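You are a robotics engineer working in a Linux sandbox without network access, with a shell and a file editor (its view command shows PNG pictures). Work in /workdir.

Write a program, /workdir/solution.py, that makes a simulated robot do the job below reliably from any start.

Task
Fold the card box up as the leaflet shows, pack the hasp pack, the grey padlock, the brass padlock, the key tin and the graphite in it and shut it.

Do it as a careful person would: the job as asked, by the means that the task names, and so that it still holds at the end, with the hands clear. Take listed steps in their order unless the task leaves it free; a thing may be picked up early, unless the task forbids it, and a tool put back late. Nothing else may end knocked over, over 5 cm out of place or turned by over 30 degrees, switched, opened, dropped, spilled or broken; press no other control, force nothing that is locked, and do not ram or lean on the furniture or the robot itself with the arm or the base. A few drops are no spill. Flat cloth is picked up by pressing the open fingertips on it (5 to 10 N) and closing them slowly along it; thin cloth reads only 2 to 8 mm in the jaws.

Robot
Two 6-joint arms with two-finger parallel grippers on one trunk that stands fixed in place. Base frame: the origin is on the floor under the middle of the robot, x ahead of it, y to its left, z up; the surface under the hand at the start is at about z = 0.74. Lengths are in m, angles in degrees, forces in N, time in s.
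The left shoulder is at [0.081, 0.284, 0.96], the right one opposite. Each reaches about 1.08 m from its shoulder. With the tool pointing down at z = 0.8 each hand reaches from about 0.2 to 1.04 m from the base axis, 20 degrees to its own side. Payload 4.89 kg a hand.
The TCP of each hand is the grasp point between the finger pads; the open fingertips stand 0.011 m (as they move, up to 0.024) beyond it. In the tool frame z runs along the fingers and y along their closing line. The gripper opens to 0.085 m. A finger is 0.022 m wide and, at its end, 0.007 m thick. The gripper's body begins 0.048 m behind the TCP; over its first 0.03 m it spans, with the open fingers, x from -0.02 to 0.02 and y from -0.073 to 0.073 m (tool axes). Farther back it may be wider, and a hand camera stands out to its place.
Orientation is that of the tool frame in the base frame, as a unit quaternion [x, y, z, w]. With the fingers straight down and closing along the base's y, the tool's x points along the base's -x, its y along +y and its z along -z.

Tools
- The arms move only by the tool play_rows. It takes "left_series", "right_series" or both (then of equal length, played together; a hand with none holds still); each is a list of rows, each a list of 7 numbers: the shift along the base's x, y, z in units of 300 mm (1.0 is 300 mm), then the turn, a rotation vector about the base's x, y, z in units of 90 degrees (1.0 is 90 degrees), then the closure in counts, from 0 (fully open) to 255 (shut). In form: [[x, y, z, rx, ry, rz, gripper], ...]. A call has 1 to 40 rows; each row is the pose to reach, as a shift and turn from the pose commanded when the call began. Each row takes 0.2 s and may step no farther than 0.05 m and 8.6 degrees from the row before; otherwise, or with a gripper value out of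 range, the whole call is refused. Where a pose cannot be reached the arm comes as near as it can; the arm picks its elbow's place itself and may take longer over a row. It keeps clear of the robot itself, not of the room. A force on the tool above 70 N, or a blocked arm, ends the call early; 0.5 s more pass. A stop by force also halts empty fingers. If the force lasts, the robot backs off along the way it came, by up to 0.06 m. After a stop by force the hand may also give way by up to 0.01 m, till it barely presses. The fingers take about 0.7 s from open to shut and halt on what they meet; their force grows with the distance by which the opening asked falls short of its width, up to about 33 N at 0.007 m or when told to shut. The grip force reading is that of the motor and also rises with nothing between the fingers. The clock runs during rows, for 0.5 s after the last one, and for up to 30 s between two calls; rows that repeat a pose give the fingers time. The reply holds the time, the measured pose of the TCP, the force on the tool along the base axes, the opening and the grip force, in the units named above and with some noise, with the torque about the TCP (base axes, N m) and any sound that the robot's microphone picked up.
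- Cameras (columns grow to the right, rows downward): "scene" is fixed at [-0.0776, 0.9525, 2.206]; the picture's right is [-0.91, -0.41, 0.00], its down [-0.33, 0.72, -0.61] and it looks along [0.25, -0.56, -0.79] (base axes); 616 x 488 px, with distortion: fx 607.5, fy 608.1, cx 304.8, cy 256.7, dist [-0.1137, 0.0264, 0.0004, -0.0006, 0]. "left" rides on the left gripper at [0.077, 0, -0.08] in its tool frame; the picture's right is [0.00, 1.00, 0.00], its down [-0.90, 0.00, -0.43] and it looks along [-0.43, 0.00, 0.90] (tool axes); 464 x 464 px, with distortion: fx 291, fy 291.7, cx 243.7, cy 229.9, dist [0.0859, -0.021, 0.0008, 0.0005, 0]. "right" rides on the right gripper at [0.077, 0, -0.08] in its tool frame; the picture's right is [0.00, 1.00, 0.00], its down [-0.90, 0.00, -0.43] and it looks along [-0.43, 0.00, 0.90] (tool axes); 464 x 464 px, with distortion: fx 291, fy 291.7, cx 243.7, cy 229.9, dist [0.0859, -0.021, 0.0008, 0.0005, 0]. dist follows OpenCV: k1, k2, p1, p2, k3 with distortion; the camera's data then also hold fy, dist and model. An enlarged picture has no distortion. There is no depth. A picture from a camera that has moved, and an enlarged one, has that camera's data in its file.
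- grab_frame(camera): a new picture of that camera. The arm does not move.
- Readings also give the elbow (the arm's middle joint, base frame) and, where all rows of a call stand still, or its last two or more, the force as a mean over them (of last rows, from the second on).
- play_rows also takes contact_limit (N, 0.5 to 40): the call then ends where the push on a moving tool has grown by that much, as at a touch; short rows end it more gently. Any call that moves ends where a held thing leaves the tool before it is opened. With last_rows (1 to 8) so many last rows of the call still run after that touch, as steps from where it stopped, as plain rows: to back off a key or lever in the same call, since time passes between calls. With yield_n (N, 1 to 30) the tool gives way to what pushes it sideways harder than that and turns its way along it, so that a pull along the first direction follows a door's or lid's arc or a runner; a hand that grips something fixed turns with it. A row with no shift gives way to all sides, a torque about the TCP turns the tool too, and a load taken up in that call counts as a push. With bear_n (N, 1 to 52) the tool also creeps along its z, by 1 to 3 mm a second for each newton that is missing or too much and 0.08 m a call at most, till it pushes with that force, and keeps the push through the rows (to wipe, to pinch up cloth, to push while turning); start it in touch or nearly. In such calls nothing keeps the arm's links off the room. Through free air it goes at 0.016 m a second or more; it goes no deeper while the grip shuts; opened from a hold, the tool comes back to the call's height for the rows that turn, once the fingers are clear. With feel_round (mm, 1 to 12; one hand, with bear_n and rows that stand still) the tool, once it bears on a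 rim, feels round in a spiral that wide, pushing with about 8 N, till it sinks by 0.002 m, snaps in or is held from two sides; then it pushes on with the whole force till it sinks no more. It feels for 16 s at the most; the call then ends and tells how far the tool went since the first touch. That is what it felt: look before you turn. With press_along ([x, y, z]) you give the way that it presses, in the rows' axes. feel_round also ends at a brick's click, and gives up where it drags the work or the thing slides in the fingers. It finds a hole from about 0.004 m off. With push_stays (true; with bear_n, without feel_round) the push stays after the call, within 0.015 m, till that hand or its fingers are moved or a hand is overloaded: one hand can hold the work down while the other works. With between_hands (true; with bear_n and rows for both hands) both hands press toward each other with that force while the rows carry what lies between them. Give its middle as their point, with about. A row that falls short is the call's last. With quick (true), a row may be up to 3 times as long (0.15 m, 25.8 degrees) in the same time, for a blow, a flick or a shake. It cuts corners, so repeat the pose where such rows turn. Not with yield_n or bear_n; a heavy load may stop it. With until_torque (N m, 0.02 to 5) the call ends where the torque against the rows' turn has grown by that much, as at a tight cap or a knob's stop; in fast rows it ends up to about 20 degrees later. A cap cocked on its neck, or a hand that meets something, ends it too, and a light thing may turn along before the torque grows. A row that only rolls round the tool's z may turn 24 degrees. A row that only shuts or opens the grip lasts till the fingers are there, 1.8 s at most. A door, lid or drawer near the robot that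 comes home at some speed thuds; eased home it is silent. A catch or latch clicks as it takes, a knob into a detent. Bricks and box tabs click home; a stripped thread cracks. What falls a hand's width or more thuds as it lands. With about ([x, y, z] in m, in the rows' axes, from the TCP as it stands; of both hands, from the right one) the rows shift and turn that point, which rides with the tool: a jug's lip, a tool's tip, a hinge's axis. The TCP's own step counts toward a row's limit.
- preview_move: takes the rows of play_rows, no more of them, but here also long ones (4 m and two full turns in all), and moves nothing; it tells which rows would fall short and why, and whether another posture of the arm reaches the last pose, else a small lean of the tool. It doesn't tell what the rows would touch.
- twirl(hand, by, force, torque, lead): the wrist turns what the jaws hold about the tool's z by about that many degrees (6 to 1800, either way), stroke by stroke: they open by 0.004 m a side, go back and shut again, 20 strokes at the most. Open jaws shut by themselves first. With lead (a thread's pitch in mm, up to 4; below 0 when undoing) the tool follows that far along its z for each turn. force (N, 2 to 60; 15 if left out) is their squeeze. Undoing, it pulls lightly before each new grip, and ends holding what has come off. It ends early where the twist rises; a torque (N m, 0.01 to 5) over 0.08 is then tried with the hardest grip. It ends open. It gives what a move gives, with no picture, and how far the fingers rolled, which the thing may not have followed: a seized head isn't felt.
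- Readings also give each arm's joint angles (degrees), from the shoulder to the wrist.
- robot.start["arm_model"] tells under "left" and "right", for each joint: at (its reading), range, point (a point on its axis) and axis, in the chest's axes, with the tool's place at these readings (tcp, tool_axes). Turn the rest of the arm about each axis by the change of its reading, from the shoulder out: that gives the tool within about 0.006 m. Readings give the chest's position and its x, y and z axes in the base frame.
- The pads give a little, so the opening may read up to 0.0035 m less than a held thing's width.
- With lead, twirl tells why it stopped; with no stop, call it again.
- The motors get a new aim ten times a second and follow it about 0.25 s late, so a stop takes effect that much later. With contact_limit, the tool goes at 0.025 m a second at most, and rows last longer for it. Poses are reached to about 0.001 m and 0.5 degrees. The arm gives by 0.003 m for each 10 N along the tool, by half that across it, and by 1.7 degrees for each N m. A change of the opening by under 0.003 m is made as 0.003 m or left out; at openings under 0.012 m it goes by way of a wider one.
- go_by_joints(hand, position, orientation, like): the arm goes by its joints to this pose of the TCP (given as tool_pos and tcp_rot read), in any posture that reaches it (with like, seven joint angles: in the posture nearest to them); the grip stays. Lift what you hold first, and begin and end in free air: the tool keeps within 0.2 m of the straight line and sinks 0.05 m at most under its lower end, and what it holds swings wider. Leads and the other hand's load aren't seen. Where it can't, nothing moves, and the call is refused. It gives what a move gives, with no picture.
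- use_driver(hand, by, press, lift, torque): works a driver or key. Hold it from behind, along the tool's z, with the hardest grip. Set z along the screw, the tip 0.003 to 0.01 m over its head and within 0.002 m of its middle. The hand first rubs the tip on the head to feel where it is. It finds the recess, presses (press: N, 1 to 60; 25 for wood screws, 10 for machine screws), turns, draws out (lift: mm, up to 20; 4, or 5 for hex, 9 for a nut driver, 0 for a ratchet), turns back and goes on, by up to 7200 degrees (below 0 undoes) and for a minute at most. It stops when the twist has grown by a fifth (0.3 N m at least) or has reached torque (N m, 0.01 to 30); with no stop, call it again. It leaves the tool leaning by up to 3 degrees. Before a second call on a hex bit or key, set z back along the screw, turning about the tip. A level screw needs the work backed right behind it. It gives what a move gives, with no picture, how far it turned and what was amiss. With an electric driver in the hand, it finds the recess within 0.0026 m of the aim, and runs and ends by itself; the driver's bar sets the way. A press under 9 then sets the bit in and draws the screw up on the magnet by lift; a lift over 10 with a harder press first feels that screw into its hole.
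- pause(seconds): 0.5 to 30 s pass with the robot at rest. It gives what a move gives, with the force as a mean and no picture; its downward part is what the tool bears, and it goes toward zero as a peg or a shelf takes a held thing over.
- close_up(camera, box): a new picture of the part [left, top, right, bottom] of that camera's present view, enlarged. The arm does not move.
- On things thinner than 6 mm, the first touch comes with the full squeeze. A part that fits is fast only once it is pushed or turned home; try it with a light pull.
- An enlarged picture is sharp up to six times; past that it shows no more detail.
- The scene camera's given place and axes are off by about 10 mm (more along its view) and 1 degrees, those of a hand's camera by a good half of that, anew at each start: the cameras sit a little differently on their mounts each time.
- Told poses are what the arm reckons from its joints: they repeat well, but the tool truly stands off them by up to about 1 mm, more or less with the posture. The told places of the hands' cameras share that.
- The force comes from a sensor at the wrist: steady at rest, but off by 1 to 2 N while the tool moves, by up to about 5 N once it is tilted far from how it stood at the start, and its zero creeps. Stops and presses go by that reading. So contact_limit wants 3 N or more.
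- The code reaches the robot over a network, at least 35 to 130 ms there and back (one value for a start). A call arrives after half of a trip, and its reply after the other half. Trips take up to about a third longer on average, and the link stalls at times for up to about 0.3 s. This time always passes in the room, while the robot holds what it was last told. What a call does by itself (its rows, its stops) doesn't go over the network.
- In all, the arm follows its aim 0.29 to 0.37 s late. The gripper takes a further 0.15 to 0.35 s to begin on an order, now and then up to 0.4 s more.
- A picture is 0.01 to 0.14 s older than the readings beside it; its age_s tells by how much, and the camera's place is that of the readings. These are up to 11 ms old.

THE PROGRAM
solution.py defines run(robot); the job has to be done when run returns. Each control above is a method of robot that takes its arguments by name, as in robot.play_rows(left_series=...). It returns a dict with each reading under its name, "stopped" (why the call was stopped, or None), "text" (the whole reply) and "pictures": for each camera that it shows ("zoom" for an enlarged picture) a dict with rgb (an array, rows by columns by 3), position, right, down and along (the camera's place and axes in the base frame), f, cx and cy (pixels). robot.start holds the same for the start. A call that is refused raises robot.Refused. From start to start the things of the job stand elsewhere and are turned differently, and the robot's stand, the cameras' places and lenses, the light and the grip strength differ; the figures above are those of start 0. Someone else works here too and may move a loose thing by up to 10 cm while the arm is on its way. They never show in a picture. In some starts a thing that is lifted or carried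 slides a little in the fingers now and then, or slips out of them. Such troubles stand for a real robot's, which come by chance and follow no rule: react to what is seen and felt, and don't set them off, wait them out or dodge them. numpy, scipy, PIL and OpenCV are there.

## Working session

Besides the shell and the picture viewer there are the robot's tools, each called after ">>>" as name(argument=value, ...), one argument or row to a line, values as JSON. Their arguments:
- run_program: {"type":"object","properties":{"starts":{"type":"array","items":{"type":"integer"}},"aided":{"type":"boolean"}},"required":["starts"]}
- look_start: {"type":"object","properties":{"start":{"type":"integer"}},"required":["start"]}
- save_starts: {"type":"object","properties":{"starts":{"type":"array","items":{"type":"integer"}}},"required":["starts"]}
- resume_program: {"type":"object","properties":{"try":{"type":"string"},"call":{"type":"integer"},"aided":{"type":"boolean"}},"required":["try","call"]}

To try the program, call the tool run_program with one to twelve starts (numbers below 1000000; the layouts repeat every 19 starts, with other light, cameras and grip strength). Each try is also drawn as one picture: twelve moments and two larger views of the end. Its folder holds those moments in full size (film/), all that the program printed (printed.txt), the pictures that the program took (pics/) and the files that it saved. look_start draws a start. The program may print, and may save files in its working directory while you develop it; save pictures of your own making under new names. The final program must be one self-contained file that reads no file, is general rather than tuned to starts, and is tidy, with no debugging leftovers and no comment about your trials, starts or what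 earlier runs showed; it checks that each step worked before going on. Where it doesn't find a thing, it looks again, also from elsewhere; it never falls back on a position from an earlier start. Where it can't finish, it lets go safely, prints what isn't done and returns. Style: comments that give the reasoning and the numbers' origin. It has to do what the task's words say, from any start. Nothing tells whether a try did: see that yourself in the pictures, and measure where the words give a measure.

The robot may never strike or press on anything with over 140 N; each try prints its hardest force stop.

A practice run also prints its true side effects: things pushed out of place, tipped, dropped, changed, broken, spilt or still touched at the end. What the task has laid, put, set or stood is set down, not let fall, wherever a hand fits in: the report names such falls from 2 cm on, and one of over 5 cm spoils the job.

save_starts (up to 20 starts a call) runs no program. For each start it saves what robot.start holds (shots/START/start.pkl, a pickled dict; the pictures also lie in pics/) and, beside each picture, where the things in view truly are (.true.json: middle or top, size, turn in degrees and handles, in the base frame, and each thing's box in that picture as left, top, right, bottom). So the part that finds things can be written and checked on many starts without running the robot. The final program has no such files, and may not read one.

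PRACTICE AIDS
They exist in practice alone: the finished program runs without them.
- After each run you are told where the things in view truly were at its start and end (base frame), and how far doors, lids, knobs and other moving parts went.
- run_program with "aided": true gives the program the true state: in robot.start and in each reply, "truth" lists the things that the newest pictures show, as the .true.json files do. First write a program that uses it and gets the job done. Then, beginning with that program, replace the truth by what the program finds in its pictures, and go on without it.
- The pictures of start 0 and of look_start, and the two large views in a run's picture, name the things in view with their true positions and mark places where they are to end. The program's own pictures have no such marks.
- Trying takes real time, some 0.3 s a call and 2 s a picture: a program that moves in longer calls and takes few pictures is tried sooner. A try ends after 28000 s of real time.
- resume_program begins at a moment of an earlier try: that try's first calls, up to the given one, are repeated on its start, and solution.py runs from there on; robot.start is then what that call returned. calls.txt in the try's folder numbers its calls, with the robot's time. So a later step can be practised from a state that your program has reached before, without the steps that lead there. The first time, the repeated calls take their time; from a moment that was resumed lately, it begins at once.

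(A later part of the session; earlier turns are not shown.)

```bash
cd /workdir && cat src/h_pack.py
```

```text
class Packer(Folder):
    """Packing, with the left hand, which is on the board's side; and shutting the lid."""
    BOARD = 11      # the board's thickness
    GRIP = 3.5      # fingertips above a thing's foot
    FLARE = 10      # a finger stands out this much farther at the height of the box's rim than at its tip

    def __init__(self, robot):
        super().__init__(robot)
        self.seen = {}      # where each thing that is still to pack was last seen: its foot and its heading
        self.inside = []    # the outlines of the packed things, in the box's frame

    def ground(self, point):
        """The point under `point` on the board, the box's floor or the table."""
        point = np.array([*point[:2], TABLE])
        if self.room.from_board(point) < -5:
            return point + UP * self.BOARD
        return point + UP * CARD * np.all(np.abs(self.box.local(point)[:2]) < (101, 89))

    def spot(self, item, view, near, reach, least=0.6):
        """Looks for the thing in the view, and once more if it lies higher or lower than supposed.
        Gives the score of the match if it is better than `least`, else 0."""
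        foot, heading, score = item.find(view, self.ground(near), reach, self.room)
        if score > 0.4 and self.ground(foot)[2] != foot[2]:
            foot, heading, score = item.find(view, self.ground(foot), 15, self.room)
        self.compare_item(item, (foot, heading, score))  # dev
        if score <= least:
            return 0
        self.seen[item.name] = foot, heading
        return score

    def seek(self, item, near):
        """Looks for the thing round `near`, on the board and in the box, each from up to three sides.
        A thing in full view scores over 0.8, which glare on the wood does not; failing that the best match counts."""
        best = 0
        for side, place in itertools.product(np.array([(-1, 0, 0), (0, 1, 0), (0, -1, 0)]),
                                             (near, self.room.board, self.box.origin)):
            with contextlib.suppress(Trouble):
                eye = self.eye(self.ground(place) + 70 * side, 260, side, 0)
                view, = self.views_from({"left": eye}, max(self.top(), 150) + 20)
                best = max(best, self.spot(item, view, place, 200, max(best, 0.55)))
            if best > 0.8:
                break
        if not best:
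            raise Trouble(f"the {item.name} was not found")

    def take_stock(self, item, near):
        """Looks for the thing, and in the same view for those that are to be packed after it."""
        self.seek(item, near)
        view = self.snap("left")
        for other in ITEMS[ITEMS.index(item) + 1:]:
            self.spot(other, view, self.room.board, 200, 0.75)

    def skim(self, goal, least=45, **options):
        """Takes the left hand to over the goal, as low as the box allows, so that what slips falls little.
        A thing sticks out up to 60 mm from the fingers; farther out the hand is higher than a 45 degree cone.
        The open lid may stand 6 degrees off its believed angle."""
        walls = self.bent["back wall"] + np.array([-6, 6])
        rim = self.box.point(np.vstack([rim_points(folded({**self.bent, "back wall": wall}))[0][1] for wall in walls]))

        def clear(pose):
            away = np.linalg.norm(rim[:, :2] - pose.p[:2], axis=1)
            return self.over(pose, max(least, np.max(rim[:, 2] - TABLE + 20 - np.maximum(away - 60, 0))))

        start = clear(self.rig.aim["left"])
        way = self.rig.line("left", start, clear(goal), self.rig.joints("left"), 28)[0]
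        self.rig.go({"left": [start] + [clear(pose) for pose in way]}, rest=1, **options)
        self.rig.settle("left")

    def apart(self, item, seen, flare=0):
        """Gives a measure of how far points stay from all things but this one, and from the card less `flare`."""
        things = [other.outline(*seen[other.name]) for other in ITEMS if other is not item and other.name in seen]
        things += map(self.box.point, self.inside)
        card = [self.box.point(np.vstack(panel)) for name, panel in folded(self.bent).items() if name != "floor"]
        hulls = [ConvexHull(shape[:, :2]).equations - (0, 0, margin)
                 for shapes, margin in ((things, 0), (card, flare)) for shape in shapes]
        return lambda points: min((points[:, :2] @ hull[:, :2].T + hull[:, 2]).max(1).min() for hull in hulls)

    def within(self, outline):
        """Whether it lies on the box's floor, clear of where the wings, the tuck and the back wall come."""
        x, y, _ = self.box.local(outline).T
        return np.abs(x).max() < 91 and y.min() > -80 and y.max() < 70

    def place_for(self, item):
        """The thing's own place in the box or, if another has come to lie there, the nearest free one."""
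        apart, heading = self.apart(item, self.seen), np.arctan2(*self.box.vector([*item.along, 0])[1::-1])
        for x, y, turned in sorted(itertools.product(range(-120, 121, 4), range(-100, 101, 4), (0, 30)), key=np.linalg.norm):
            place = self.box.point((item.place[0] + x, item.place[1] + y, CARD)), heading + turned * np.pi / 60
            outline = item.outline(*place)
            if self.within(outline) and apart(outline) > 2 and apart(item.fingers(*place, 0, 3)) > 0:
                return place
        raise Trouble(f"there is no room for the {item.name}")

    def grips(self, item, seen):
        """The (heading, shift, spare) of each way to get the fingers down beside the thing."""
        (foot, heading), apart = seen[item.name], self.apart(item, seen, self.FLARE)
        headings = np.radians(np.arange(0, 180, 15)) if item.disc else [heading]
        shifts = [shift for shift in range(-27, 28, 9) if abs(shift) <= max(item.length / 2 - 18, 0)]
        return [grip for grip in itertools.product(headings, shifts, (7, 4.5)) if apart(item.fingers(foot, *grip)) > 2]

    def grasp(self, item):
        """The poses to take the thing, with open jaws, and to put it down. Of the ways to hold it the roomiest
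        with the least turning is chosen. Close to its base the arm only reaches with the hand leaning."""
        (foot, heading), (place, along) = self.seen[item.name], self.place_for(item)
        ways = []
        for (heading, shift, spare), sign, lean in itertools.product(self.grips(item, self.seen) or [(heading, 0, 7)],
                                                                     (1, -1), (0, 15, -15)):
            poses = []
            for point, angle, gap in ((foot, heading, item.width + 2 * spare), (place, along, item.width)):
                R = axes(-UP, sign * np.array([*ray(angle), 0])) @ turn((0, np.radians(lean), 0))
                tip = point + (*shift * ray(angle), self.GRIP + abs(lean) / 7)
                poses.append(Pose(tip - R[:, 2] * tip_reach(item.width), R, gap))
            turning = [np.linalg.norm(rotvec(poses[0].R.T @ pose.R)) for pose in (self.rig.aim["left"], poses[1])]
            ways.append((turning[0] + turning[1] / 2 + abs(lean) + abs(shift) / 4 - spare, *poses))
        for _, take, put in sorted(ways, key=lambda way: way[0]):
            if self.rig.can([{"left": [self.over(take, 75), take, self.over(take, 75), self.over(put, 75), put]}]):
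                return take, put
        raise Trouble(f"the {item.name} is out of reach")

    def nudge(self, item):
        """Makes room for the fingers by the shortest push, on the thing or on a neighbour, that does it."""
        movers = [other for other in ITEMS if other.name in self.seen]
        for far, mover, degrees in itertools.product(range(10, 71, 6), movers, range(0, 360, 30)):
            (foot, heading), apart = self.seen[mover.name], self.apart(mover, self.seen)
            way, outline = np.array([*ray(heading + np.radians(degrees)), 0]), mover.outline(foot, heading)
            start = foot + way * (((outline - foot) @ way).min() - self.STEP[0] - 4)
            finger = laid(list(itertools.product((-13, 0, 13), (-11, 0, 11))), start, heading + np.radians(degrees))
            # Only a push square to a side goes straight. It goes 6 mm farther than needed.
            path = [foot + way * along for along in range(0, far + 7, 2)]
            if (degrees % 90 and not mover.disc or self.apart(mover, self.seen, self.FLARE)(finger) < 2
                    or self.ground(path[-1] + way * 15)[2] != foot[2]
                    or min(apart(outline + point - foot) for point in path) < min(apart(outline) - 0.5, 2)
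                    or not self.grips(item, {**self.seen, mover.name: (foot + way * far, heading)})):
                continue
            for R in sorted((axes(-UP, np.cross(way, UP * sign)) for sign in (1, -1)),
                            key=lambda R: -np.trace(R.T @ self.rig.aim["left"].R)):
                down = Pose(start + UP * (self.GRIP + tip_reach(0)), R, 0)
                if self.rig.can([{"left": [self.over(down, 75), down, down.moved(way * far)]}]):
                    log("   nudge", mover.name, far, degrees)  # dev
                    self.skim(down, 75)
                    self.rig.go({"left": [down]}, step=3, contact_limit=8)
                    self.rig.go({"left": [down.moved(way * (far + 10))]}, step=4, contact_limit=12)
                    self.rig.go({"left": [down.moved(way * far), self.over(down.moved(way * far), 75)]}, step=15)
                    self.seen[mover.name] = path[-1], heading
                    return
        raise Trouble(f"there is no room for the fingers beside the {item.name}")

    def take(self, item):
        """Picks the thing up. Gives the poses of `grasp`."""
        rig = self.rig
        for _ in range(7):
            # It may be moved while the hand is on its way, so it is looked at again from just above.
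            foot = self.seen[item.name][0]
            self.skim(self.grasp(item)[0].moved(gap=85), 75)
            if not self.spot(item, self.snap("left"), foot, 110):
                self.seek(item, foot)
            elif np.linalg.norm(self.seen[item.name][0] - foot) < 12:
                if self.grips(item, self.seen):
                    break
                self.nudge(item)
                self.take_stock(item, self.seen[item.name][0])
        else:
            raise Trouble(f"the {item.name} does not stay in its place")
        take, put = self.grasp(item)
        rig.go({"left": [self.over(take, 75)]}, rest=2)
        rig.go({"left": [take.moved(UP * (item.height + 2))]}, step=20)
        rig.go({"left": [take]}, step=self.touch_step("left", take), contact_limit=8)
        # 4 mm short of the width give 12 to 20 N, which holds a padlock and spares a carton.
        for squeeze in (4, 7):
            rig.go({"left": [take.moved(gap=item.width - squeeze)]}, rest=3)
            log("   grip", item.name, rig.opening("left"), rig.reply["left_gripper_force"])  # dev
            if self.holds(item):
                return take, put
        raise Trouble(f"the {item.name} was not gripped")

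    def holds(self, item):
        return abs(self.rig.opening("left") - item.width) < 5 and self.rig.reply["left_gripper_force"] > 7

    def set_down(self, item, pose):
        """Lowers the thing until it touches and lets it go. It may have slid down in the fingers."""
        rig, pose = self.rig, pose.moved(gap=self.rig.aim["left"].gap)
        rig.go({"left": [pose.moved(UP * 24)]}, step=20, carrying=True)
        stop = rig.move({"left": [pose.moved(-UP * 1.5)]}, step=2, contact_limit=6, carrying=True)
        high = rig.measured("left").p[2] - pose.p[2]
        log("   set down", round(high, 1), rig.force("left"), (stop or "")[:80])  # dev
        if high > 13:
            return False
        rig.go({"left": [rig.aim["left"].moved(gap=item.width + 8)]}, rest=3)
        rig.go({"left": [self.over(rig.aim["left"], 75)]}, step=20)
        return True

    def pack(self, item):
        rig = self.rig

        def act(attempt):
            self.make_room([{"left": self.box.pose((*item.place, 12), (0, self.hand_for("near")[1]), gap=50)}], self.box)
            # The right hand watches the box from beside it.
            if np.linalg.norm(self.aside("right").p - rig.aim["right"].p) > 40:
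                self.travel({"right": self.aside("right")})
            if attempt or item.name not in self.seen:
                self.take_stock(item, self.seen[item.name][0] if item.name in self.seen else self.room.board)
            take, put = self.take(item)
            try:
                before = self.box
                self.skim(put.moved(gap=rig.aim["left"].gap), carrying=True)
                if not self.in_place() and self.make_out([self.snap(hand) for hand in HANDS]):
                    put = self.box.adopt(put, before)
                    self.skim(put.moved(gap=rig.aim["left"].gap), carrying=True)
                if not self.holds(item):
                    raise Trouble(f"the {item.name} slipped out")
                if not self.set_down(item, put):
                    raise Trouble(f"something is in the way of the {item.name}")
                put_down.append(attempt)
            except Trouble:
                if self.holds(item):
                    self.skim(take.moved(gap=rig.aim["left"].gap), carrying=True)
                    self.set_down(item, take)
                raise
            finally:
                self.seen[item.name] = self.ground(rig.aim["left"].tip), self.seen[item.name][1]

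        def packed():
            return item.name in self.seen and self.within(item.outline(*self.seen[item.name]))

        def done():
            near = self.seen[item.name][0] if item.name in self.seen else self.room.board
            if rig.aim["left"].tip[2] < TABLE + 100:
                rig.go({"left": [self.over(rig.aim["left"].moved(gap=85), 130)]}, rest=2)
            if not self.spot(item, self.snap("left"), near, 60, 0.7):
                self.seek(item, near)
            # A thing that has dropped into the box, or lies well off its place, is taken up once more.
            off = np.linalg.norm(self.seen[item.name][0] - self.place_for(item)[0])
            return packed() and put_down and (off < 8 or len(put_down) > 1)

        put_down = []
        try:
            self.repeat(act, done, 6)
        except Trouble:
            if not packed():
                raise
        self.inside.append(self.box.local(item.outline(*self.seen.pop(item.name))))

    def tighten_wings(self):
        """A wing that has been brushed outward stays so, and meets the side. Both are pushed in by 20 degrees,
        at once so that the box stays put, and with the hands leaning out so that the knuckles miss the tuck."""
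        middle = lid_point(self.bent["back wall"], self.bent.get("lid", 0), 125, 30) - 8 * UP

        def beside(x):
            return {self.hand_for(side)[0]: self.box.pose(middle + (s * x, 0, 0), (-1, 0), (10 * s, 10))
                    for side, s in SIDES.items()}

        self.arrive(beside(130), beside(98))
        for x, rest in ((98, 10), (130, 0)):
            self.rig.go({hand: [pose] for hand, pose in beside(x).items()}, step=6, rest=rest)
            self.show(f"wings {x}", "left")  # dev

    def shut(self):
        """The back hand pushes the lid over from outside. With the lid 22 degrees short of shut the front
        hand turns the tuck in, and both go down together until the tuck is behind the front wall."""
        hand, rig = self.back, self.rig

        def pushing(total, wall=90, along=70, lean=40):
            off = CARD / 2 + 9 * abs(np.sin(np.radians(total + lean)))      # the fingertip's corner touches
            return self.box.pose(lid_point(wall, total - wall, along, -off), (0, 1), (0, -lean))

        def steering(total, tuck, down):
            a = np.radians(tuck)
            point = lid_point(90, total - 90, 168.6 + down * np.cos(a) + 1.5 * np.sin(a), down * np.sin(a) - 1.5 * np.cos(a))
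            return self.box.pose(point + (0, 3, -5), (-1, 0), (0, 60))

        def borne():
            return sum(rig.force(either)[2] for either in HANDS)

        def lower(total, finger=None):
            """Takes the lid to this angle, with the front finger at that pose. Gives the force on both hands."""
            rig.go({hand: [pushing(total)], **({self.front: [finger]} if finger else {})}, step=4, rest=1)
            self.show(f"T{total}", self.front)  # dev
            return borne()

        def act(attempt):
            wall, lid = self.bent["back wall"], self.bent.get("lid", 0)
            if attempt and wall + lid < 95:
                with contextlib.suppress(Trouble):
                    self.tighten_wings()
            # The wall has to be upright when the wings dip in, at 137 degrees, or they land on the back ears.
            # A fresh lid crease is stiff enough to carry the wall along, with the long lever of the lid's far end.
            # Once it has been bent, the finger has to stick to one place and drag the wall by friction.
            if lid < 15:
                along, way = 195, ((35, 35, 150, 55), (45, 45, 150, 55), (55, 55, 140, 55), (75, 70, 120, 55),
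                                   (95, 85, 100, 55), (115, 90, 85, 50), (130, 90, 78, 45), (145, 90, 72, 42))
            else:
                along, way = 64, ((110, 70, 64, 50), (130, 84, 66, 45), (145, 90, 68, 42))
            self.arrive({hand: pushing(min(wall + lid, 158) - 14, wall - 14, along, 55), self.front: steering(158, 5, 70)},
                        {hand: pushing(170), self.front: steering(169, 119, 17)})
            # With nothing in its way the lid goes down under 6 N. A flap that lands on a wall makes it 12 N and more.
            jammed = borne() + 9
            rig.go({hand: [pushing(*a) for a in way if a[0] > wall + lid] + [pushing(152)]}, step=12)
            self.bent.update({"back wall": 90, "lid": 70})
            if lower(158) > jammed:
                raise Trouble("the wings do not go in")
            # The finger comes from above, so that it cannot get under the tuck's edge. It then works up toward the
            # crease, which keeps the lid against the back finger; without that grip the push would slide the box.
            rig.go({self.front: [steering(max(wall + lid, 158), *a) for a in ((5, 47), (29, 31), (57, 30), (85, 26))]}, step=5)
            # The tuck clears the wall from 98 degrees on, and as box and arms give, it lags by up to 20. Bent far
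            # past that it would no longer spring out hard enough to hold the lid, so it is asked for in steps.
            for tuck in (119, 126, 133, 140):
                lower(158, steering(158, 85, 26))
                lower(158, steering(158, tuck, 22))
                if all(lower(total + 2, steering(total, tuck, down)) < jammed for total, down in ((163, 20), (166, 18), (169, 17))):
                    break
            else:
                raise Trouble("the tuck does not go in")
            rig.go({self.front: [rig.aim[self.front].moved(self.box.vector((0, 30, 10)))]}, step=8)
            if lower(176) > jammed + 3:
                raise Trouble("the lid jams")
            lower(181)
            if lower(184) < jammed - 2:
                lower(186)
            rig.wait(8)
            rig.go({hand: [rig.aim[hand].moved(UP * 80)]}, step=8)
            self.bent.update({"lid": 91, "tuck": 90})

        def done():
            views = self.views_from(self.look_poses(over=(130, -120)))
            lid = lid_angle(views, self.box)
            log("   lid", lid)  # dev
            if lid is None:
                self.bent.update({"back wall": 45, "lid": 42, "tuck": 65})
                self.look("back wall", "lid")
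                return False
            # A tuck that has missed the box stands out beyond the front wall.
            self.bent.update({"back wall": 90, "lid": lid, "tuck": 90})
            if not self.make_out(views, ("tuck",)):
                self.look("tuck")
            return lid > 88 and self.bent["tuck"] > 55

        self.repeat(act, done)

    def steps(self):
        return [("find the blank", self.survey),
                ("fold the sides up", self.sides),
                ("fold the front ears in", lambda: self.ears("front")),
                ("lock the front wall", self.front_wall),
                ("fold the back ears in", lambda: self.ears("back")),
                ("lift the tuck", self.tuck),
                ("fold the back wall up", lambda: self.back_wall(0)),
                ("fold the wings in", self.wings),
                ("raise the lid", lambda: self.back_wall(40)),
                *[(f"pack the {item.name}", lambda item=item: self.pack(item)) for item in ITEMS],
                ("shut the lid", self.shut)]
```

```bash
cd /workdir && cat src/d_eyes.py src/e_items.py; cat tools/build.py tools/lg.py
```

```text
class Camera:
    """What is learnt about a hand camera: the error of its mount (mm and degrees) and its colour cast."""

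    def __init__(self):
        self.mount, self.gains = np.zeros(6), np.ones(3, np.float32)


class View:
    """One picture of a hand camera. Colours are judged by their shares of blue and green against red,
    which shade and exposure leave alone: blue is 0.2 of red on the wooden table, 0.6 on card, 1 on paper."""
    CARD_TINT = np.array([1, 0.82, 0.6])

    def __init__(self, picture, camera, gap=85):
        self.picture, self.camera, self.mount = picture, camera, camera.mount
        self.rgb = np.asarray(picture["rgb"], np.float32) * camera.gains
        red, green, blue = np.moveaxis(cv2.GaussianBlur(self.rgb, (0, 0), 0.7) + 4, 2, 0)
        self.red, self.green, self.blue = red, green / red, blue / red
        # The fingers fill the lower part of the picture, but for the gap between them.
        rows, columns = np.indices(red.shape)
        self.free = (rows < picture["cy"] + 24 + gap / 4) | (abs(columns - picture["cx"]) < 1.05 * gap)
        warm = (red > 30) & (self.blue < 0.78) & (self.green < 0.95) & self.free
        self.card = np.where(warm, np.clip((self.blue - 0.4) / 0.1, -1, 1), 0).astype(np.float32)

    def cast(self, box):
        """The gains that give the flat blank the card's usual tint."""
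        on = (self.cover(box, folded({})) > 0) & (self.card > 0)
        return self.CARD_TINT / (1, np.median(self.green[on]), np.median(self.blue[on]))

    def station(self, mount=None):
        """The camera's place and axes (rows), put right by the error of its mount (mm and degrees)."""
        mount = self.mount if mount is None else mount
        told = np.array([self.picture[key] for key in ("right", "down", "along")])
        return np.array(self.picture["position"]) * 1000 + mount[:3] @ told, turn(np.radians(mount[3:])) @ told

    def pixels(self, points, mount=None):
        place, camera = self.station(mount)
        x, y, z = np.moveaxis((points - place) @ camera.T, -1, 0)
        # What lies beside or behind the camera is put well outside the picture.
        z = np.maximum(z, np.hypot(x, y) / 1.6 + 1e-6)
        x, y = x / z, y / z
        k1, k2, p1, p2, k3 = self.picture["dist"]
        r2 = x * x + y * y
        scale = 1 + r2 * (k1 + r2 * (k2 + r2 * k3))
        u = x * scale + 2 * p1 * x * y + p2 * (r2 + 2 * x * x)
        v = y * scale + 2 * p2 * x * y + p1 * (r2 + 2 * y * y)
        return np.stack([u * self.picture["f"] + self.picture["cx"], v * self.picture["fy"] + self.picture["cy"]], -1)

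    @staticmethod
    def read(image, pixels):
        """The image's values at these pixels (rows, columns, 2); 0 outside the picture."""
        return cv2.remap(image.astype(np.float32), pixels.astype(np.float32), None, cv2.INTER_LINEAR)

    def cover(self, box, corners):
        """Where the box would show in this picture."""
        mask = np.zeros(self.card.shape, np.uint8)
        for panel in corners.values():
            rim = np.linspace(panel, np.roll(panel, -1, 1), 4).reshape(-1, 3)
            outline = self.pixels(box.point(rim))
            cv2.fillConvexPoly(mask, cv2.convexHull(np.round(outline * 16).astype(np.int32)), 1, shift=4)
        return mask

    def ripple(self, box, a, b):
        """How strongly the flutes of a cut edge show along the line from a to b (box frame), or up to
        3 mm beside it. They repeat about every 6 mm; slots, creases and wood grain are plain along their length."""
        line = np.linspace(a, b, int(np.linalg.norm(b - a)))
        pixels = self.pixels(box.point(line + np.arange(-3, 3.1, 0.5)[:, None, None] * np.cross(unit(b - a), UP)))
        shade = np.log(self.read(self.rgb[..., 1], pixels) + 8)
        swing = np.abs(shade[:, 3:-3] - (shade[:, :-6] + shade[:, 6:]) / 2)
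        return np.median(swing * self.read(self.free, pixels[:, 3:-3]), 1).max()


class Plan:
    """A square grid on a level plane, to lay pictures out as seen from straight above."""

    def __init__(self, centre, half, cell, height=TABLE):
        self.corner, self.cell = np.subtract(centre[:2], half), cell
        steps = np.arange(0, 2 * half, cell)
        x, y = np.meshgrid(self.corner[0] + steps, self.corner[1] + steps)
        self.points = np.stack([x, y, np.full(x.shape, height)], -1)

    def draw(self, view, image):
        return view.read(image, view.pixels(self.points))

    def best(self, layers, stamps):
        """The (score, place, key) of the stamp that gathers the most evidence. A stamp has an image for
        each layer of evidence, with its origin in the middle."""
        found = []
        for key, stamp in stamps:
            _, score, _, cell = cv2.minMaxLoc(sum(cv2.filter2D(layer, -1, image, borderType=cv2.BORDER_CONSTANT)
                                                  for layer, image in zip(layers, stamp)))
            found.append((score, self.corner + np.array(cell) * self.cell, key))
        return max(found, key=lambda item: item[0])

    def stamp(self, outlines, half):
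        """Convex outlines (mm about the origin) as an image."""
        middle = int(half / self.cell)
        image = np.zeros((2 * middle + 1,) * 2, np.float32)
        for outline in outlines:
            cells = np.round((np.asarray(outline) / self.cell + middle) * 16).astype(np.int32)
            cv2.fillConvexPoly(image, cv2.convexHull(cells), 1, shift=4)
        return image


def search_box(views, box, angles, swing):
    """The box's rough place: its shape, as the first view's camera would see it on the table, is tried
    everywhere and turned by up to `swing` degrees."""
    plan = Plan(box.origin, 520, 5)
    evidence = np.clip(sum(plan.draw(view, view.card) for view in views), -1, 1)
    eye, corners = views[0].station()[0], folded(angles)

    def shadow(frame, panel):
        rays = frame.point(panel.reshape(-1, 3)) - eye
        return (eye + rays * (TABLE - eye[2]) / rays[:, 2:] - frame.origin)[:, :2]

    frames = [box.moved(0, 0, degrees) for degrees in np.arange(-swing, swing + 1, 3)]
    _, place, frame = plan.best([evidence], ((f, [plan.stamp([shadow(f, p) for p in corners.values()], 420)])
                                             for f in frames))
    return Frame(*place, frame.heading, box.mirrored)


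def rim_points(corners):
    """Points all round each panel (face, point, xyz), with each edge's direction and its panel's middle."""
    points, along, middles = [], [], []
    for name, panel in corners.items():
        outline = np.array(PANELS[name][3])
        for i in range(len(outline)):
            count = int(np.linalg.norm(outline[i] - outline[i - 1]) / 7)
            share = (np.arange(1, count) / max(count, 1))[None, :, None]
            points.append(panel[:, i - 1, None] + share * (panel[:, i] - panel[:, i - 1])[:, None])
            along += [unit(panel[0, i] - panel[0, i - 1])] * share.size
            middles += [panel.mean((0, 1))] * share.size
    return np.concatenate(points, 1), np.array(along), np.array(middles)


def match_rim(view, box, angles, reach):
    """Pairs the box's outline with the border between card and table, up to `reach` pixels away. Gives the
    points' indices in rim_points, the pixels found and the normals there, and how many points were tried."""
    corners = folded(angles)
    points, along, middles = rim_points(corners)
    faces = view.pixels(box.point(points))
    run = view.pixels(box.point(points[0] + along)) - faces[0]
    normals = run[:, ::-1] * (1, -1) / (np.linalg.norm(run, axis=1, keepdims=True) + 1e-9)
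    normals *= np.sign(np.sum(normals * (faces.mean(0) - view.pixels(box.point(middles))), 1))[:, None]
    face = np.argmax(np.sum(faces * normals, 2), 0)
    at = faces[face, np.arange(len(face))]

    def across(image, offsets):
        return view.read(image, at[:, None] + normals[:, None] * np.asarray(offsets)[:, None])

    outer = across(view.cover(box, corners), [2.5, 4, 6]).max(1) < 0.5
    steps = np.arange(-reach - 3, reach + 3.1, 0.5)
    card, blue = across(view.card, steps), across(view.blue, steps)
    # An edge has card 1.5 to 3 pixels before it and wood as far behind it; of several, the nearest counts.
    last = len(steps) - 12
    before = np.min([card[:, k:k + last] for k in range(4)], 0)
    behind = np.max([card[:, k:k + last] for k in range(9, 13)], 0)
    clean = (before > 0.3) & (behind < -0.3)
    start = np.argmin(np.where(clean, np.abs(steps[6:6 + last]), np.inf), 1)
    window = np.take_along_axis(blue, start[:, None] + np.arange(13), 1)
    inside, outside = window[:, :3].mean(1, keepdims=True), window[:, -3:].mean(1, keepdims=True)
    share = np.clip((window - outside) / np.maximum(inside - outside, 0.05), 0, 1)
    offset = steps[start] + 0.5 * (share.sum(1) - 0.5)
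    tried = outer & (np.abs(across(view.card, [-4, 4])).min(1) > 0.3)
    good = np.flatnonzero(outer & clean.any(1))
    return (face[good], good), (at + normals * offset[:, None])[good], normals[good], np.count_nonzero(tried)


def fit_box(views, box, angles, loose=(), calibrate=False):
    """Fits the box's place, and the angles of the `loose` creases, to its outline in the views. With
    `calibrate` the errors of the cameras' mounts are fitted too. Also gives how many outline points
    agree, and what share that is of those in view."""
    mounts = list({id(view.mount): view.mount for view in views}.values()) if calibrate else []
    # What each unknown may be off by; for a mount it is the stated 5 mm (more along the view) and 0.5 degrees.
    spread = np.r_[10, 10, 3, [10] * len(loose), [5, 5, 8, 0.5, 0.5, 0.5] * len(mounts)]

    def unpack(x):
        bent = {**angles, **{name: angles.get(name, 0) + change for name, change in zip(loose, x[3:])}}
        return box.moved(*x[:3]), bent, dict(zip(map(id, mounts), x[3 + len(loose):].reshape(-1, 6)))

    def misses(x, matches):
        frame, bent, errors = unpack(x)
        points = frame.point(rim_points(folded(bent))[0] if loose else rim)
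        return np.concatenate([np.sum((view.pixels(points[index], errors.get(id(view.mount))) - found) * normals, 1)
                               for view, (index, found, normals, _) in zip(views, matches)])

    x, rim = np.zeros(len(spread)), rim_points(folded(angles))[0]
    for reach in (14, 8, 4, 3):
        matches = [match_rim(view, *unpack(x)[:2], reach) for view in views]
        x = least_squares(lambda x: np.r_[misses(x, matches), 0.5 * x / spread], x, x_scale=spread,
                          loss="cauchy", f_scale=reach / 6, max_nfev=12).x
        for mount in mounts:
            mount[:] = unpack(x)[2][id(mount)]
    agree = np.count_nonzero(np.abs(misses(x, matches)) < 1.5)
    return *unpack(x)[:2], agree, agree / max(sum(match[3] for match in matches), agree, 1)


def overlap(views, box, angles):
    """The pixels of card less those of wood where the box would show."""
    corners = folded(angles)
    return sum(view.card[view.cover(box, corners) > 0].sum() for view in views)


def scan_crease(views, box, angles, name):
    """The angle of one crease at which the box covers the most card and the least wood. Where the
    pictures cannot tell, the angle stays as it was expected. Ears stand before card, so they are
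    found by their fluted upper edge instead."""
    def score(angle):
        return overlap(views, box, {**angles, name: angle}) - 3 * abs(angle - angles.get(name, 0))

    def flutes(angle):
        edge = folded({**angles, name: angle})[name].mean(0)[1:3]
        return max(view.ripple(box, *edge) for view in views)

    if name.endswith("ear"):
        return max(range(-25, 135, 3), key=flutes)
    return max([angles.get(name, 0), *range(-15, 111, 5)], key=score)


def unmoved(views, box, angles):
    """Whether the box is within about 4 mm of this place: then a shift of 8 mm or more fits the pictures
    worse, or along an edge just as well, but never clearly better."""
    here = overlap(views, box, angles)
    gains = np.array([[overlap(views, box.moved(*far * ray(a), 0), angles) - here for a in np.arange(8) * np.pi / 4]
                      for far in (8, 35, 80)])
    log("   glance", gains[0].min().round(), gains.max(1).round())  # dev
    return gains.max() < -0.1 * gains[0].min() and gains[0].min() < -500


def lid_angle(views, box):
    """The angle of a lid that is nearly shut: the one at which its print lies alike in two views.
    None if there is no such angle."""
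    def printed(view, lid):
        strip = np.array([lid_point(90, lid, along, -CARD / 2) for along in range(60, 160)])
        pixels = view.pixels(box.point(strip[:, None] + np.outer(np.arange(-88, 89), (1, 0, 0))))
        shade = np.log(view.read(view.rgb[..., 1], pixels) + 8)
        free = cv2.erode((view.read(view.free, pixels) > 0.99).astype(np.uint8), np.ones((13, 13)))
        detail = (cv2.GaussianBlur(shade, (0, 0), 1) - cv2.GaussianBlur(shade, (0, 0), 4)) * free
        return detail / (np.linalg.norm(detail) + 1e-6)

    likeness, lid = max((np.sum(printed(views[0], lid) * printed(views[1], lid)), lid) for lid in np.arange(55, 100, 0.5))
    log("   likeness", round(likeness, 2), lid)  # dev
    return lid if likeness > 0.55 else None


class Room:
    """What the box and the hands have to keep to: the table's top, the leaflet and the green board."""
    LEAN = np.radians(28)                       # the leaflet leans back by this much
    HEIGHT, DEPTH, WIDTH = 265, 193, 420        # and its stand measures this
    ITEM_TOP = 30                               # the board with the things on it

    def __init__(self, views):
        plan, raised = (Plan((520, -50), 620, 2, TABLE + height) for height in (0, 11))

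        def seen(plan, masks):
            union = np.max([plan.draw(view, mask & view.free) > 0.5 for view, mask in zip(views, masks)], 0)
            return cv2.morphologyEx(union.astype(np.uint8), cv2.MORPH_OPEN, np.ones((5, 5))) > 0

        wood = seen(plan, [view.card < -0.5 for view in views])
        card = seen(plan, [view.card > 0.5 for view in views])
        paper = seen(plan, [(view.blue > 0.78) & (view.green < 1.1) & (view.red > 90) for view in views])
        green = seen(raised, [view.green > np.maximum(1.0, view.blue + 0.15) for view in views])
        # The leaflet's foot is where, going away from the robot, table or card gives way to paper.
        foot = plan.points[paper & ~np.roll(paper, 1, 1) & np.roll(wood | card, 5, 1) & np.roll(wood | card, 9, 1)]
        if wood.sum() < 10000 or len(foot) < 50 or green.sum() < 1000:
            raise Trouble("the table, the leaflet or the board was not found")
        self.top = ConvexHull(plan.points[wood][:, :2]).equations
        _, labels, stats, _ = cv2.connectedComponentsWithStats(green.astype(np.uint8))
        cells = raised.points[labels == 1 + np.argmax(stats[1:, cv2.CC_STAT_AREA])][:, :2]
        middle, size, degrees = cv2.minAreaRect(cells.astype(np.float32))
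        self.board, self.board_half = np.array(middle), np.array(size) / 2 + 5
        self.board_axes = ray(np.radians([degrees, degrees + 90])).T
        self.set_leaflet(foot[(foot[:, 0] > plan.points[wood][:, 0].min() + 250) & (self.from_board(foot) > 20), :2])

    def set_leaflet(self, points):
        lines = [(normal, distance) for normal in ray(np.radians(np.arange(-35, 35, 0.5))).T
                 for distance in points[::8] @ normal]
        points = max((points[abs(points @ normal - distance) < 3] for normal, distance in lines), key=len)
        self.back = unit([1, -np.polyfit(points[:, 1], points[:, 0], 1)[0]])
        self.foot = np.mean(points @ self.back) - 4     # the sheet's lower edge stands a little proud
        self.across = np.array([-self.back[1], self.back[0]])
        # An end that was hidden may lie as far out as the leaflet's width allows.
        low, high = np.percentile(points @ self.across, [1, 99])
        self.ends = min(low, high - self.WIDTH), max(high, low + self.WIDTH)

    def on_table(self, points):
        return -(points[..., :2] @ self.top[:, :2].T + self.top[:, 2]).max(-1)

    def from_leaflet(self, points):
        """Distance from the leaflet's stand; like the next one it errs low and is negative inside."""
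        behind, height = points[..., :2] @ self.back - self.foot, points[..., 2] - TABLE
        across = points[..., :2] @ self.across
        return np.max([height * np.sin(self.LEAN) - behind * np.cos(self.LEAN), height - self.HEIGHT,
                       behind - self.DEPTH, self.ends[0] - across, across - self.ends[1]], 0)

    def from_board(self, points):
        beside = (np.abs((points[..., :2] - self.board) @ self.board_axes.T) - self.board_half).max(-1)
        return np.maximum(beside, points[..., 2] - TABLE - self.ITEM_TOP)


def laid(flat, foot, heading):
    """Points of a flat shape, turned to the heading and put at `foot`."""
    return foot + np.column_stack([flat, np.zeros(len(flat))]) @ turn(UP * heading).T


class Item:
    """A thing to pack. Its own x runs along its length, on a padlock toward the shackle; the jaws close
    across its width. Sizes are those of its body (mm), hues in degrees."""

    def __init__(self, name, size, hues, place, along, shackle=0, disc=False):
        self.name, self.hues, self.place, self.along = name, hues, place, along
        self.length, self.width, self.height = size
        self.shackle, self.disc = shackle, disc
        corners = ray(np.radians(np.arange(0, 360, 20))).T if disc else [(1, 1), (1, -1), (-1, -1), (-1, 1)]
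        self.body = np.multiply(corners, size[:2]) / 2
        foot, top, out = self.length / 2, self.length / 2 + shackle, 0.37 * self.width
        bars = [[(foot, out), (top - 9, out), (top - 9, out - 6), (foot, out - 6)],
                [(top - 9, out), (top, out - 11), (top, 0), (top - 6, 0), (top - 11, out - 6)]]
        self.bars = [np.multiply(bar, (1, s)) for bar in bars for s in (1, -1)] if shackle else []

    def evidence(self, view):
        """Two images that are +1 where the body's colour shows, or a shackle's, and -1 for other colours.
        Glare and lettering only add white, so hue tells the things apart, and white counts a little for any."""
        hue, colour, light = np.moveaxis(cv2.cvtColor(cv2.GaussianBlur(view.rgb, (0, 0), 0.8), cv2.COLOR_RGB2HSV), 2, 0)
        pale = colour < 0.17
        if self.hues:
            # Card and wood have hues up to about 35, like shaded brass, but card is duller and wood is richer.
            own = (hue > self.hues[0]) & (hue < self.hues[1]) & ~pale & ((abs(hue - 32) > 8) | (abs(colour - 0.65) < 0.13))
        else:
            own = pale & (light > 40) & (light < 215)
        own = cv2.morphologyEx(cv2.medianBlur(own.astype(np.uint8), 3), cv2.MORPH_CLOSE, np.ones((9, 9))) > 0
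        # Chrome mirrors the room and the card, only duller.
        chrome = (pale | (colour < 0.34) & (hue < 60)) & (light > 40)
        return [np.select([own, pale & (light > 150), pale], [1, 0.4, -0.2], -1) * view.free,
                np.where(chrome, 1, -1) * view.free]

    def find(self, view, near, reach, room):
        """Its foot's middle, its heading and the score of the best match within `reach` of the point `near`."""
        evidence, eye = self.evidence(view), view.station()[0]
        foot, heading, span = np.array(near, float), 0, 0 if self.disc else 180 if self.shackle else 90
        for cell, step in ((2, 6), (1, 1)):
            plan = Plan(foot, reach + 70, cell, foot[2] + self.height)
            # Seen from aside, the thing's foot peeps out from under its top, toward the camera.
            peep = (eye - foot)[:2] * self.height / (eye - foot)[2]
            possible = (room.on_table(plan.points) > 0) & (room.from_leaflet(plan.points) > 0)
            layers = [np.where(possible, plan.draw(view, image), -1).astype(np.float32) for image in evidence]
            score, place, heading = plan.best(layers, ((a, self.stamp(plan, a, peep)) for a in
                                                       heading + np.radians(np.arange(-span, span + 1, step))))
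            foot[:2], reach, span = place, 0, min(span, 6)
        return foot, heading, score

    def stamp(self, plan, heading, peep):
        """The thing's shape less a border round it, scaled so that a perfect match gives 1.5.
        Half of a padlock's score comes from its shackle."""
        def part(outlines, weight):
            shape = plan.stamp(outlines, 70)
            border = cv2.dilate(shape, np.ones((3, 3)), iterations=6 // plan.cell) - shape
            return weight * (shape / shape.sum() - 0.5 * border / border.sum())

        R = turn(UP * heading)[:2, :2].T
        body = [np.vstack([self.body @ R, self.body @ R + peep])]
        if self.shackle:
            return [part(body, 0.7), part([bar @ R + peep / 2 for bar in self.bars], 0.3)]
        return [part(body, 1)]

    def outline(self, foot, heading):
        return laid(np.vstack([*np.linspace(self.body, np.roll(self.body, 1, 0), 8), *self.bars]), foot, heading)

    def fingers(self, foot, heading, shift, spare):
        """Where the fingers stand that take it `shift` along from its middle, with `spare` room beside each."""
        return laid([(shift + x, side * (self.width / 2 + spare + y))
                     for x in (-11, -4, 4, 11) for y in (0, 6, 13) for side in (1, -1)], foot, heading)


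# In the order of packing. The places (box frame) leave room for the fingers between the things, and for
# the lid's wings and tuck along the walls.
ITEMS = [Item("hasp pack", (92, 38, 18), (195, 255), (-37, 33), (1, 0)),
         Item("grey padlock", (36, 45, 18), None, (-52, -22), (0, -1), shackle=29),
         Item("brass padlock", (33, 40, 16), (33, 66), (9.5, -22), (0, -1), shackle=26),
         Item("key tin", (46, 46, 18), (110, 165), (51, 36), (0, 1), disc=True),
         Item("graphite", (78, 26, 18), (-1, 20), (62, -32), (0, 1))]
"""build.py [final] [show] [keep] [last=N] [resume=RUN:STEP] [hook=file]"""
import sys,pickle,glob,base64,zlib
o=dict((a.split('=')+[1])[:2] for a in sys.argv[1:])
src=''.join(open(f).read() for f in sorted(glob.glob('/workdir/src/[a-i]_*.py')))
if 'final' in o:
    src=''.join(l for l in src.splitlines(True) if not l.rstrip().endswith('# dev'))
else:
    src+=open('/workdir/src/dev1.py').read(); state=None
    if 'resume' in o:
        r,k=o['resume'].split(':'); b=open(f'/workdir/runs/{r}/state{k}.pkl','rb').read()
        state=base64.b64encode(zlib.compress(b)).decode(); print('resume',r,'call',pickle.loads(b)['call'])
    src+=f"SHOW={'show' in o}\nKEEP={'keep' in o}\nLAST={int(o.get('last',99))}\nSTATE={state!r}\n"
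    if 'hook' in o: src+=open(o['hook']).read()
compile(src,'s','exec')
open('/workdir/solution.py','w').write(src); print(len(src.splitlines()),'lines')
import sys,re
run=sys.argv[1]; a,b=(int(x) for x in (sys.argv[2:4]+['0','99'][len(sys.argv[2:4]):])); on=False; n=0
for l in open(f'/workdir/runs/{run}/log.txt'):
    if l.startswith('=='): on=a<=int(l.split()[1])<=b
    l=re.sub(r'np\.\w+\(([^)]*)\)',r'\1',l.rstrip()); l=l.replace('; the commanded pose is now the measured one','').replace('(the readings are from after the stop)','')
    if 'left the tool' in l and 'row 3' in l: continue
    if 'q' in sys.argv and re.match(r'\s+(glance|look|goal|table|hold|side room)',l): continue
    if on: print(l[:170]); n+=1
    if n>=int(sys.argv[4] if len(sys.argv)>4 else 80): break
```

```bash
cd /workdir && ls runs | grep 062; ls runs/062_start161 | head; awk '/== 3/,0' runs/062_start161/log.txt | cut -c1-200 | head -120
```

```text
062_start114
062_start138
062_start161
062_start181
062_start201
062_start223
062_start244
062_start264
062_start272
062_start292
062_start316
062_start338
calls.txt
film
film.png
kept.pkl
log.txt
pics
printed.txt
solution.py
state0.pkl
state1.pkl
== 3 lock the front wall #97 203s real 287
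   glance -8409.0 [ -1714. -14145. -35326.]
   hold [-5.4 -7.8 44.2] [ -0.2 -59.9   3.2]
   table -0.9 [-0.5  0.8  1.9]
   push 21.4 40.5 slid -3.2 [ 0.5 21.1  5. ]
   [226s #108] pried FL [-0.9  4.5  7.8] FR [-5.1 -8.  44.6] 
   [251s #114] rolled FL [-3.2  7.2 25.6] FR [-3.4 -5.2 43.8] 
   STOP stopped in row 3 (right hand): the held thing left the tool; the commanded pose is now the measured one
   STOP stopped in row 8 (left hand): the held thing left the tool; the commanded pose is now the measured one
   [266s #122] press 40 clicks 0 [62.7 84.6 16.2] FL [-0.1  0.5 -0.3] FR [-1.4 -0.5  4.5] 
   [271s #125] press 46 clicks 0 [63.9 83.3  5.9] FL [ 1.4  2.1 -2.6] FR [-9.8 -3.1 40.1] 
   [278s #128] press 52 clicks 0 [64.1 83.6  5.8] FL [-0.5  1.3  0.3] FR [-11.4  -5.5  51. ] 
   look [(np.int64(81), np.float64(0.37)), (np.int64(134), np.float64(0.55))] {'front wall': 0}
   look [(np.int64(154), np.float64(0.55)), (np.int64(180), np.float64(0.59))] {'front wall': 6}
   look [(np.int64(29), np.float64(0.14)), (np.int64(129), np.float64(0.58))] {'front wall': 4}
   look [(np.int64(133), np.float64(0.45)), (np.int64(178), np.float64(0.65))] {'front wall': 4}
   [302s #144] true at [-1.5 -2.1] 0.3 ls=83 rs=82 iw=49
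   look [(np.int64(143), np.float64(0.67)), (np.int64(143), np.float64(0.67))] {'front wall': 6, 'inner wall': 55}
   [307s #147] true at [-0.2 -1.5] -0.0 wt=8 fw=12
   glance -7418.0 [   120. -13557. -33709.]
   hold [-4.  -5.1 44.4] [  0.5 -60.5   4.1]
   [345s #159] rolled FL [ -5.  -11.1  35.9] FR [-4.1 -3.6 44.4] 
   STOP stopped in row 3 (right hand): the held thing left the tool; the commanded pose is now the measured one
   [359s #166] press 40 clicks 0 [64.1 82.9 52.8] FL [-0.  -1.4  0.4] FR [-7.  -1.2 38.2] 
   [364s #169] press 46 clicks 0 [64.3 82.9 53. ] FL [ 1.6 -1.4  1.4] FR [-8.8 -0.3 47.8] 
   [368s #172] press 52 clicks 0 [64.4 82.8 53. ] FL [2.3 0.8 1.9] FR [-10.3  -0.3  53.1] 
   look [(np.int64(240), np.float64(0.95))] {'front wall': 54}
   [383s #179] true at [-0.3 -1.4] -0.1 iw=72 wt=45 lfe=85 ls=87 fw=52
   look [(np.int64(233), np.float64(0.99))] {'front wall': 58, 'inner wall': 103}
   [385s #182] true at [-0.6 -1.1] 0.0 rfe=85
   glance -10135.0 [ -5707. -25427. -31989.]
   hold [-4.1 -4.8 43. ] [  0.6 -59.5   4.2]
   STOP stopped in row 19 (left hand): the held thing left the tool; the commanded pose is now the measured one
   [410s #192] rolled FL [-0.6 -2.7 -0.5] FR [-4.9 -3.3 45.9] 
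   STOP stopped in row 3 (right hand): the held thing left the tool; the commanded pose is now the measured one
   look [(np.int64(225), np.float64(0.94))] {'front wall': 54}
   [423s #200] true at [-0.3 -1.1] 0.1 
   look [(np.int64(236), np.float64(0.98))] {'front wall': 58, 'inner wall': 103}
   [425s #203] true at [-0.4 -1. ] 0.2 
   goal (array([ 490., -180.]), 90, 'far', array([-42.1,  58. ])) lack 3 0 28 -> 6
   glance -7239.0 [ -1304.  -6491. -15277.]
   look [(np.int64(227), np.float64(0.94))] {}
   [446s #214] true at [-0.1 -1.1] -0.0 
   glance -10186.0 [ -5716. -23393. -34088.]
   hold [-2.9 -5.6 44.3] [  0.7 -59.8   4.1]
   STOP stopped in row 19 (left hand): the held thing left the tool; the commanded pose is now the measured one
   [468s #224] rolled FL [-0.5 -2.6  2. ] FR [-4.2 -6.7 45.1] 
   STOP stopped in row 3 (right hand): the held thing left the tool; the commanded pose is now the measured one
   look [(np.int64(226), np.float64(0.9))] {'front wall': 53}
   [481s #232] true at [-0.5 -1.7] 0.1 
   look [(np.int64(238), np.float64(0.95))] {'front wall': 58, 'inner wall': 105}
   [483s #235] true at [-0.5 -1.5] 0.2 
   glance -10112.0 [ -5906. -22309. -35289.]
   hold [-4.6 -6.8 45.3] [  0.3 -59.9   4. ]
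   STOP stopped in row 19 (left hand): the held thing left the tool; the commanded pose is now the measured one
   [507s #245] rolled FL [-0.3 -2.3  2.4] FR [-4.7 -4.8 46.4] 
   STOP stopped in row 3 (right hand): the held thing left the tool; the commanded pose is now the measured one
   look [(np.int64(214), np.float64(0.95))] {'front wall': 53}
   [519s #253] true at [-0.4 -1.3] 0.1 
   look [(np.int64(239), np.float64(0.98))] {'front wall': 58, 'inner wall': 105}
   [521s #256] true at [-0.6 -1.1] 0.1 
   glance -9710.0 [ -6190. -21944. -38477.]
   hold [-4.4 -6.8 45.1] [  0.7 -59.2   4. ]
   STOP stopped in row 19 (left hand): the held thing left the tool; the commanded pose is now the measured one
   [544s #266] rolled FL [ 0.1 -2.3  1.8] FR [-4.2 -6.  45.4] 
   STOP stopped in row 3 (right hand): the held thing left the tool; the commanded pose is now the measured one
   look [(np.int64(227), np.float64(0.97))] {'front wall': 53}
   [557s #274] true at [-0.5 -0.9] -0.1 
   look [(np.int64(239), np.float64(0.99))] {'front wall': 58, 'inner wall': 104}
   [559s #277] true at [-0.5 -0.6] -0.1 
FAILED Traceback (most recent call last):
  File "solution.py", line 1838, in run
    step()
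    ~~~~^^
  File "solution.py", line 1334, in front_wall
    self.repeat(act, done, 6)
    ~~~~~~~~~~~^^^^^^^^^^^^^^
  File "solution.py", line 1075, in repeat
    raise Trouble(f"it did not work in {tries} attempts")
<run_path>.Trouble: it did not work in 6 attempts
```

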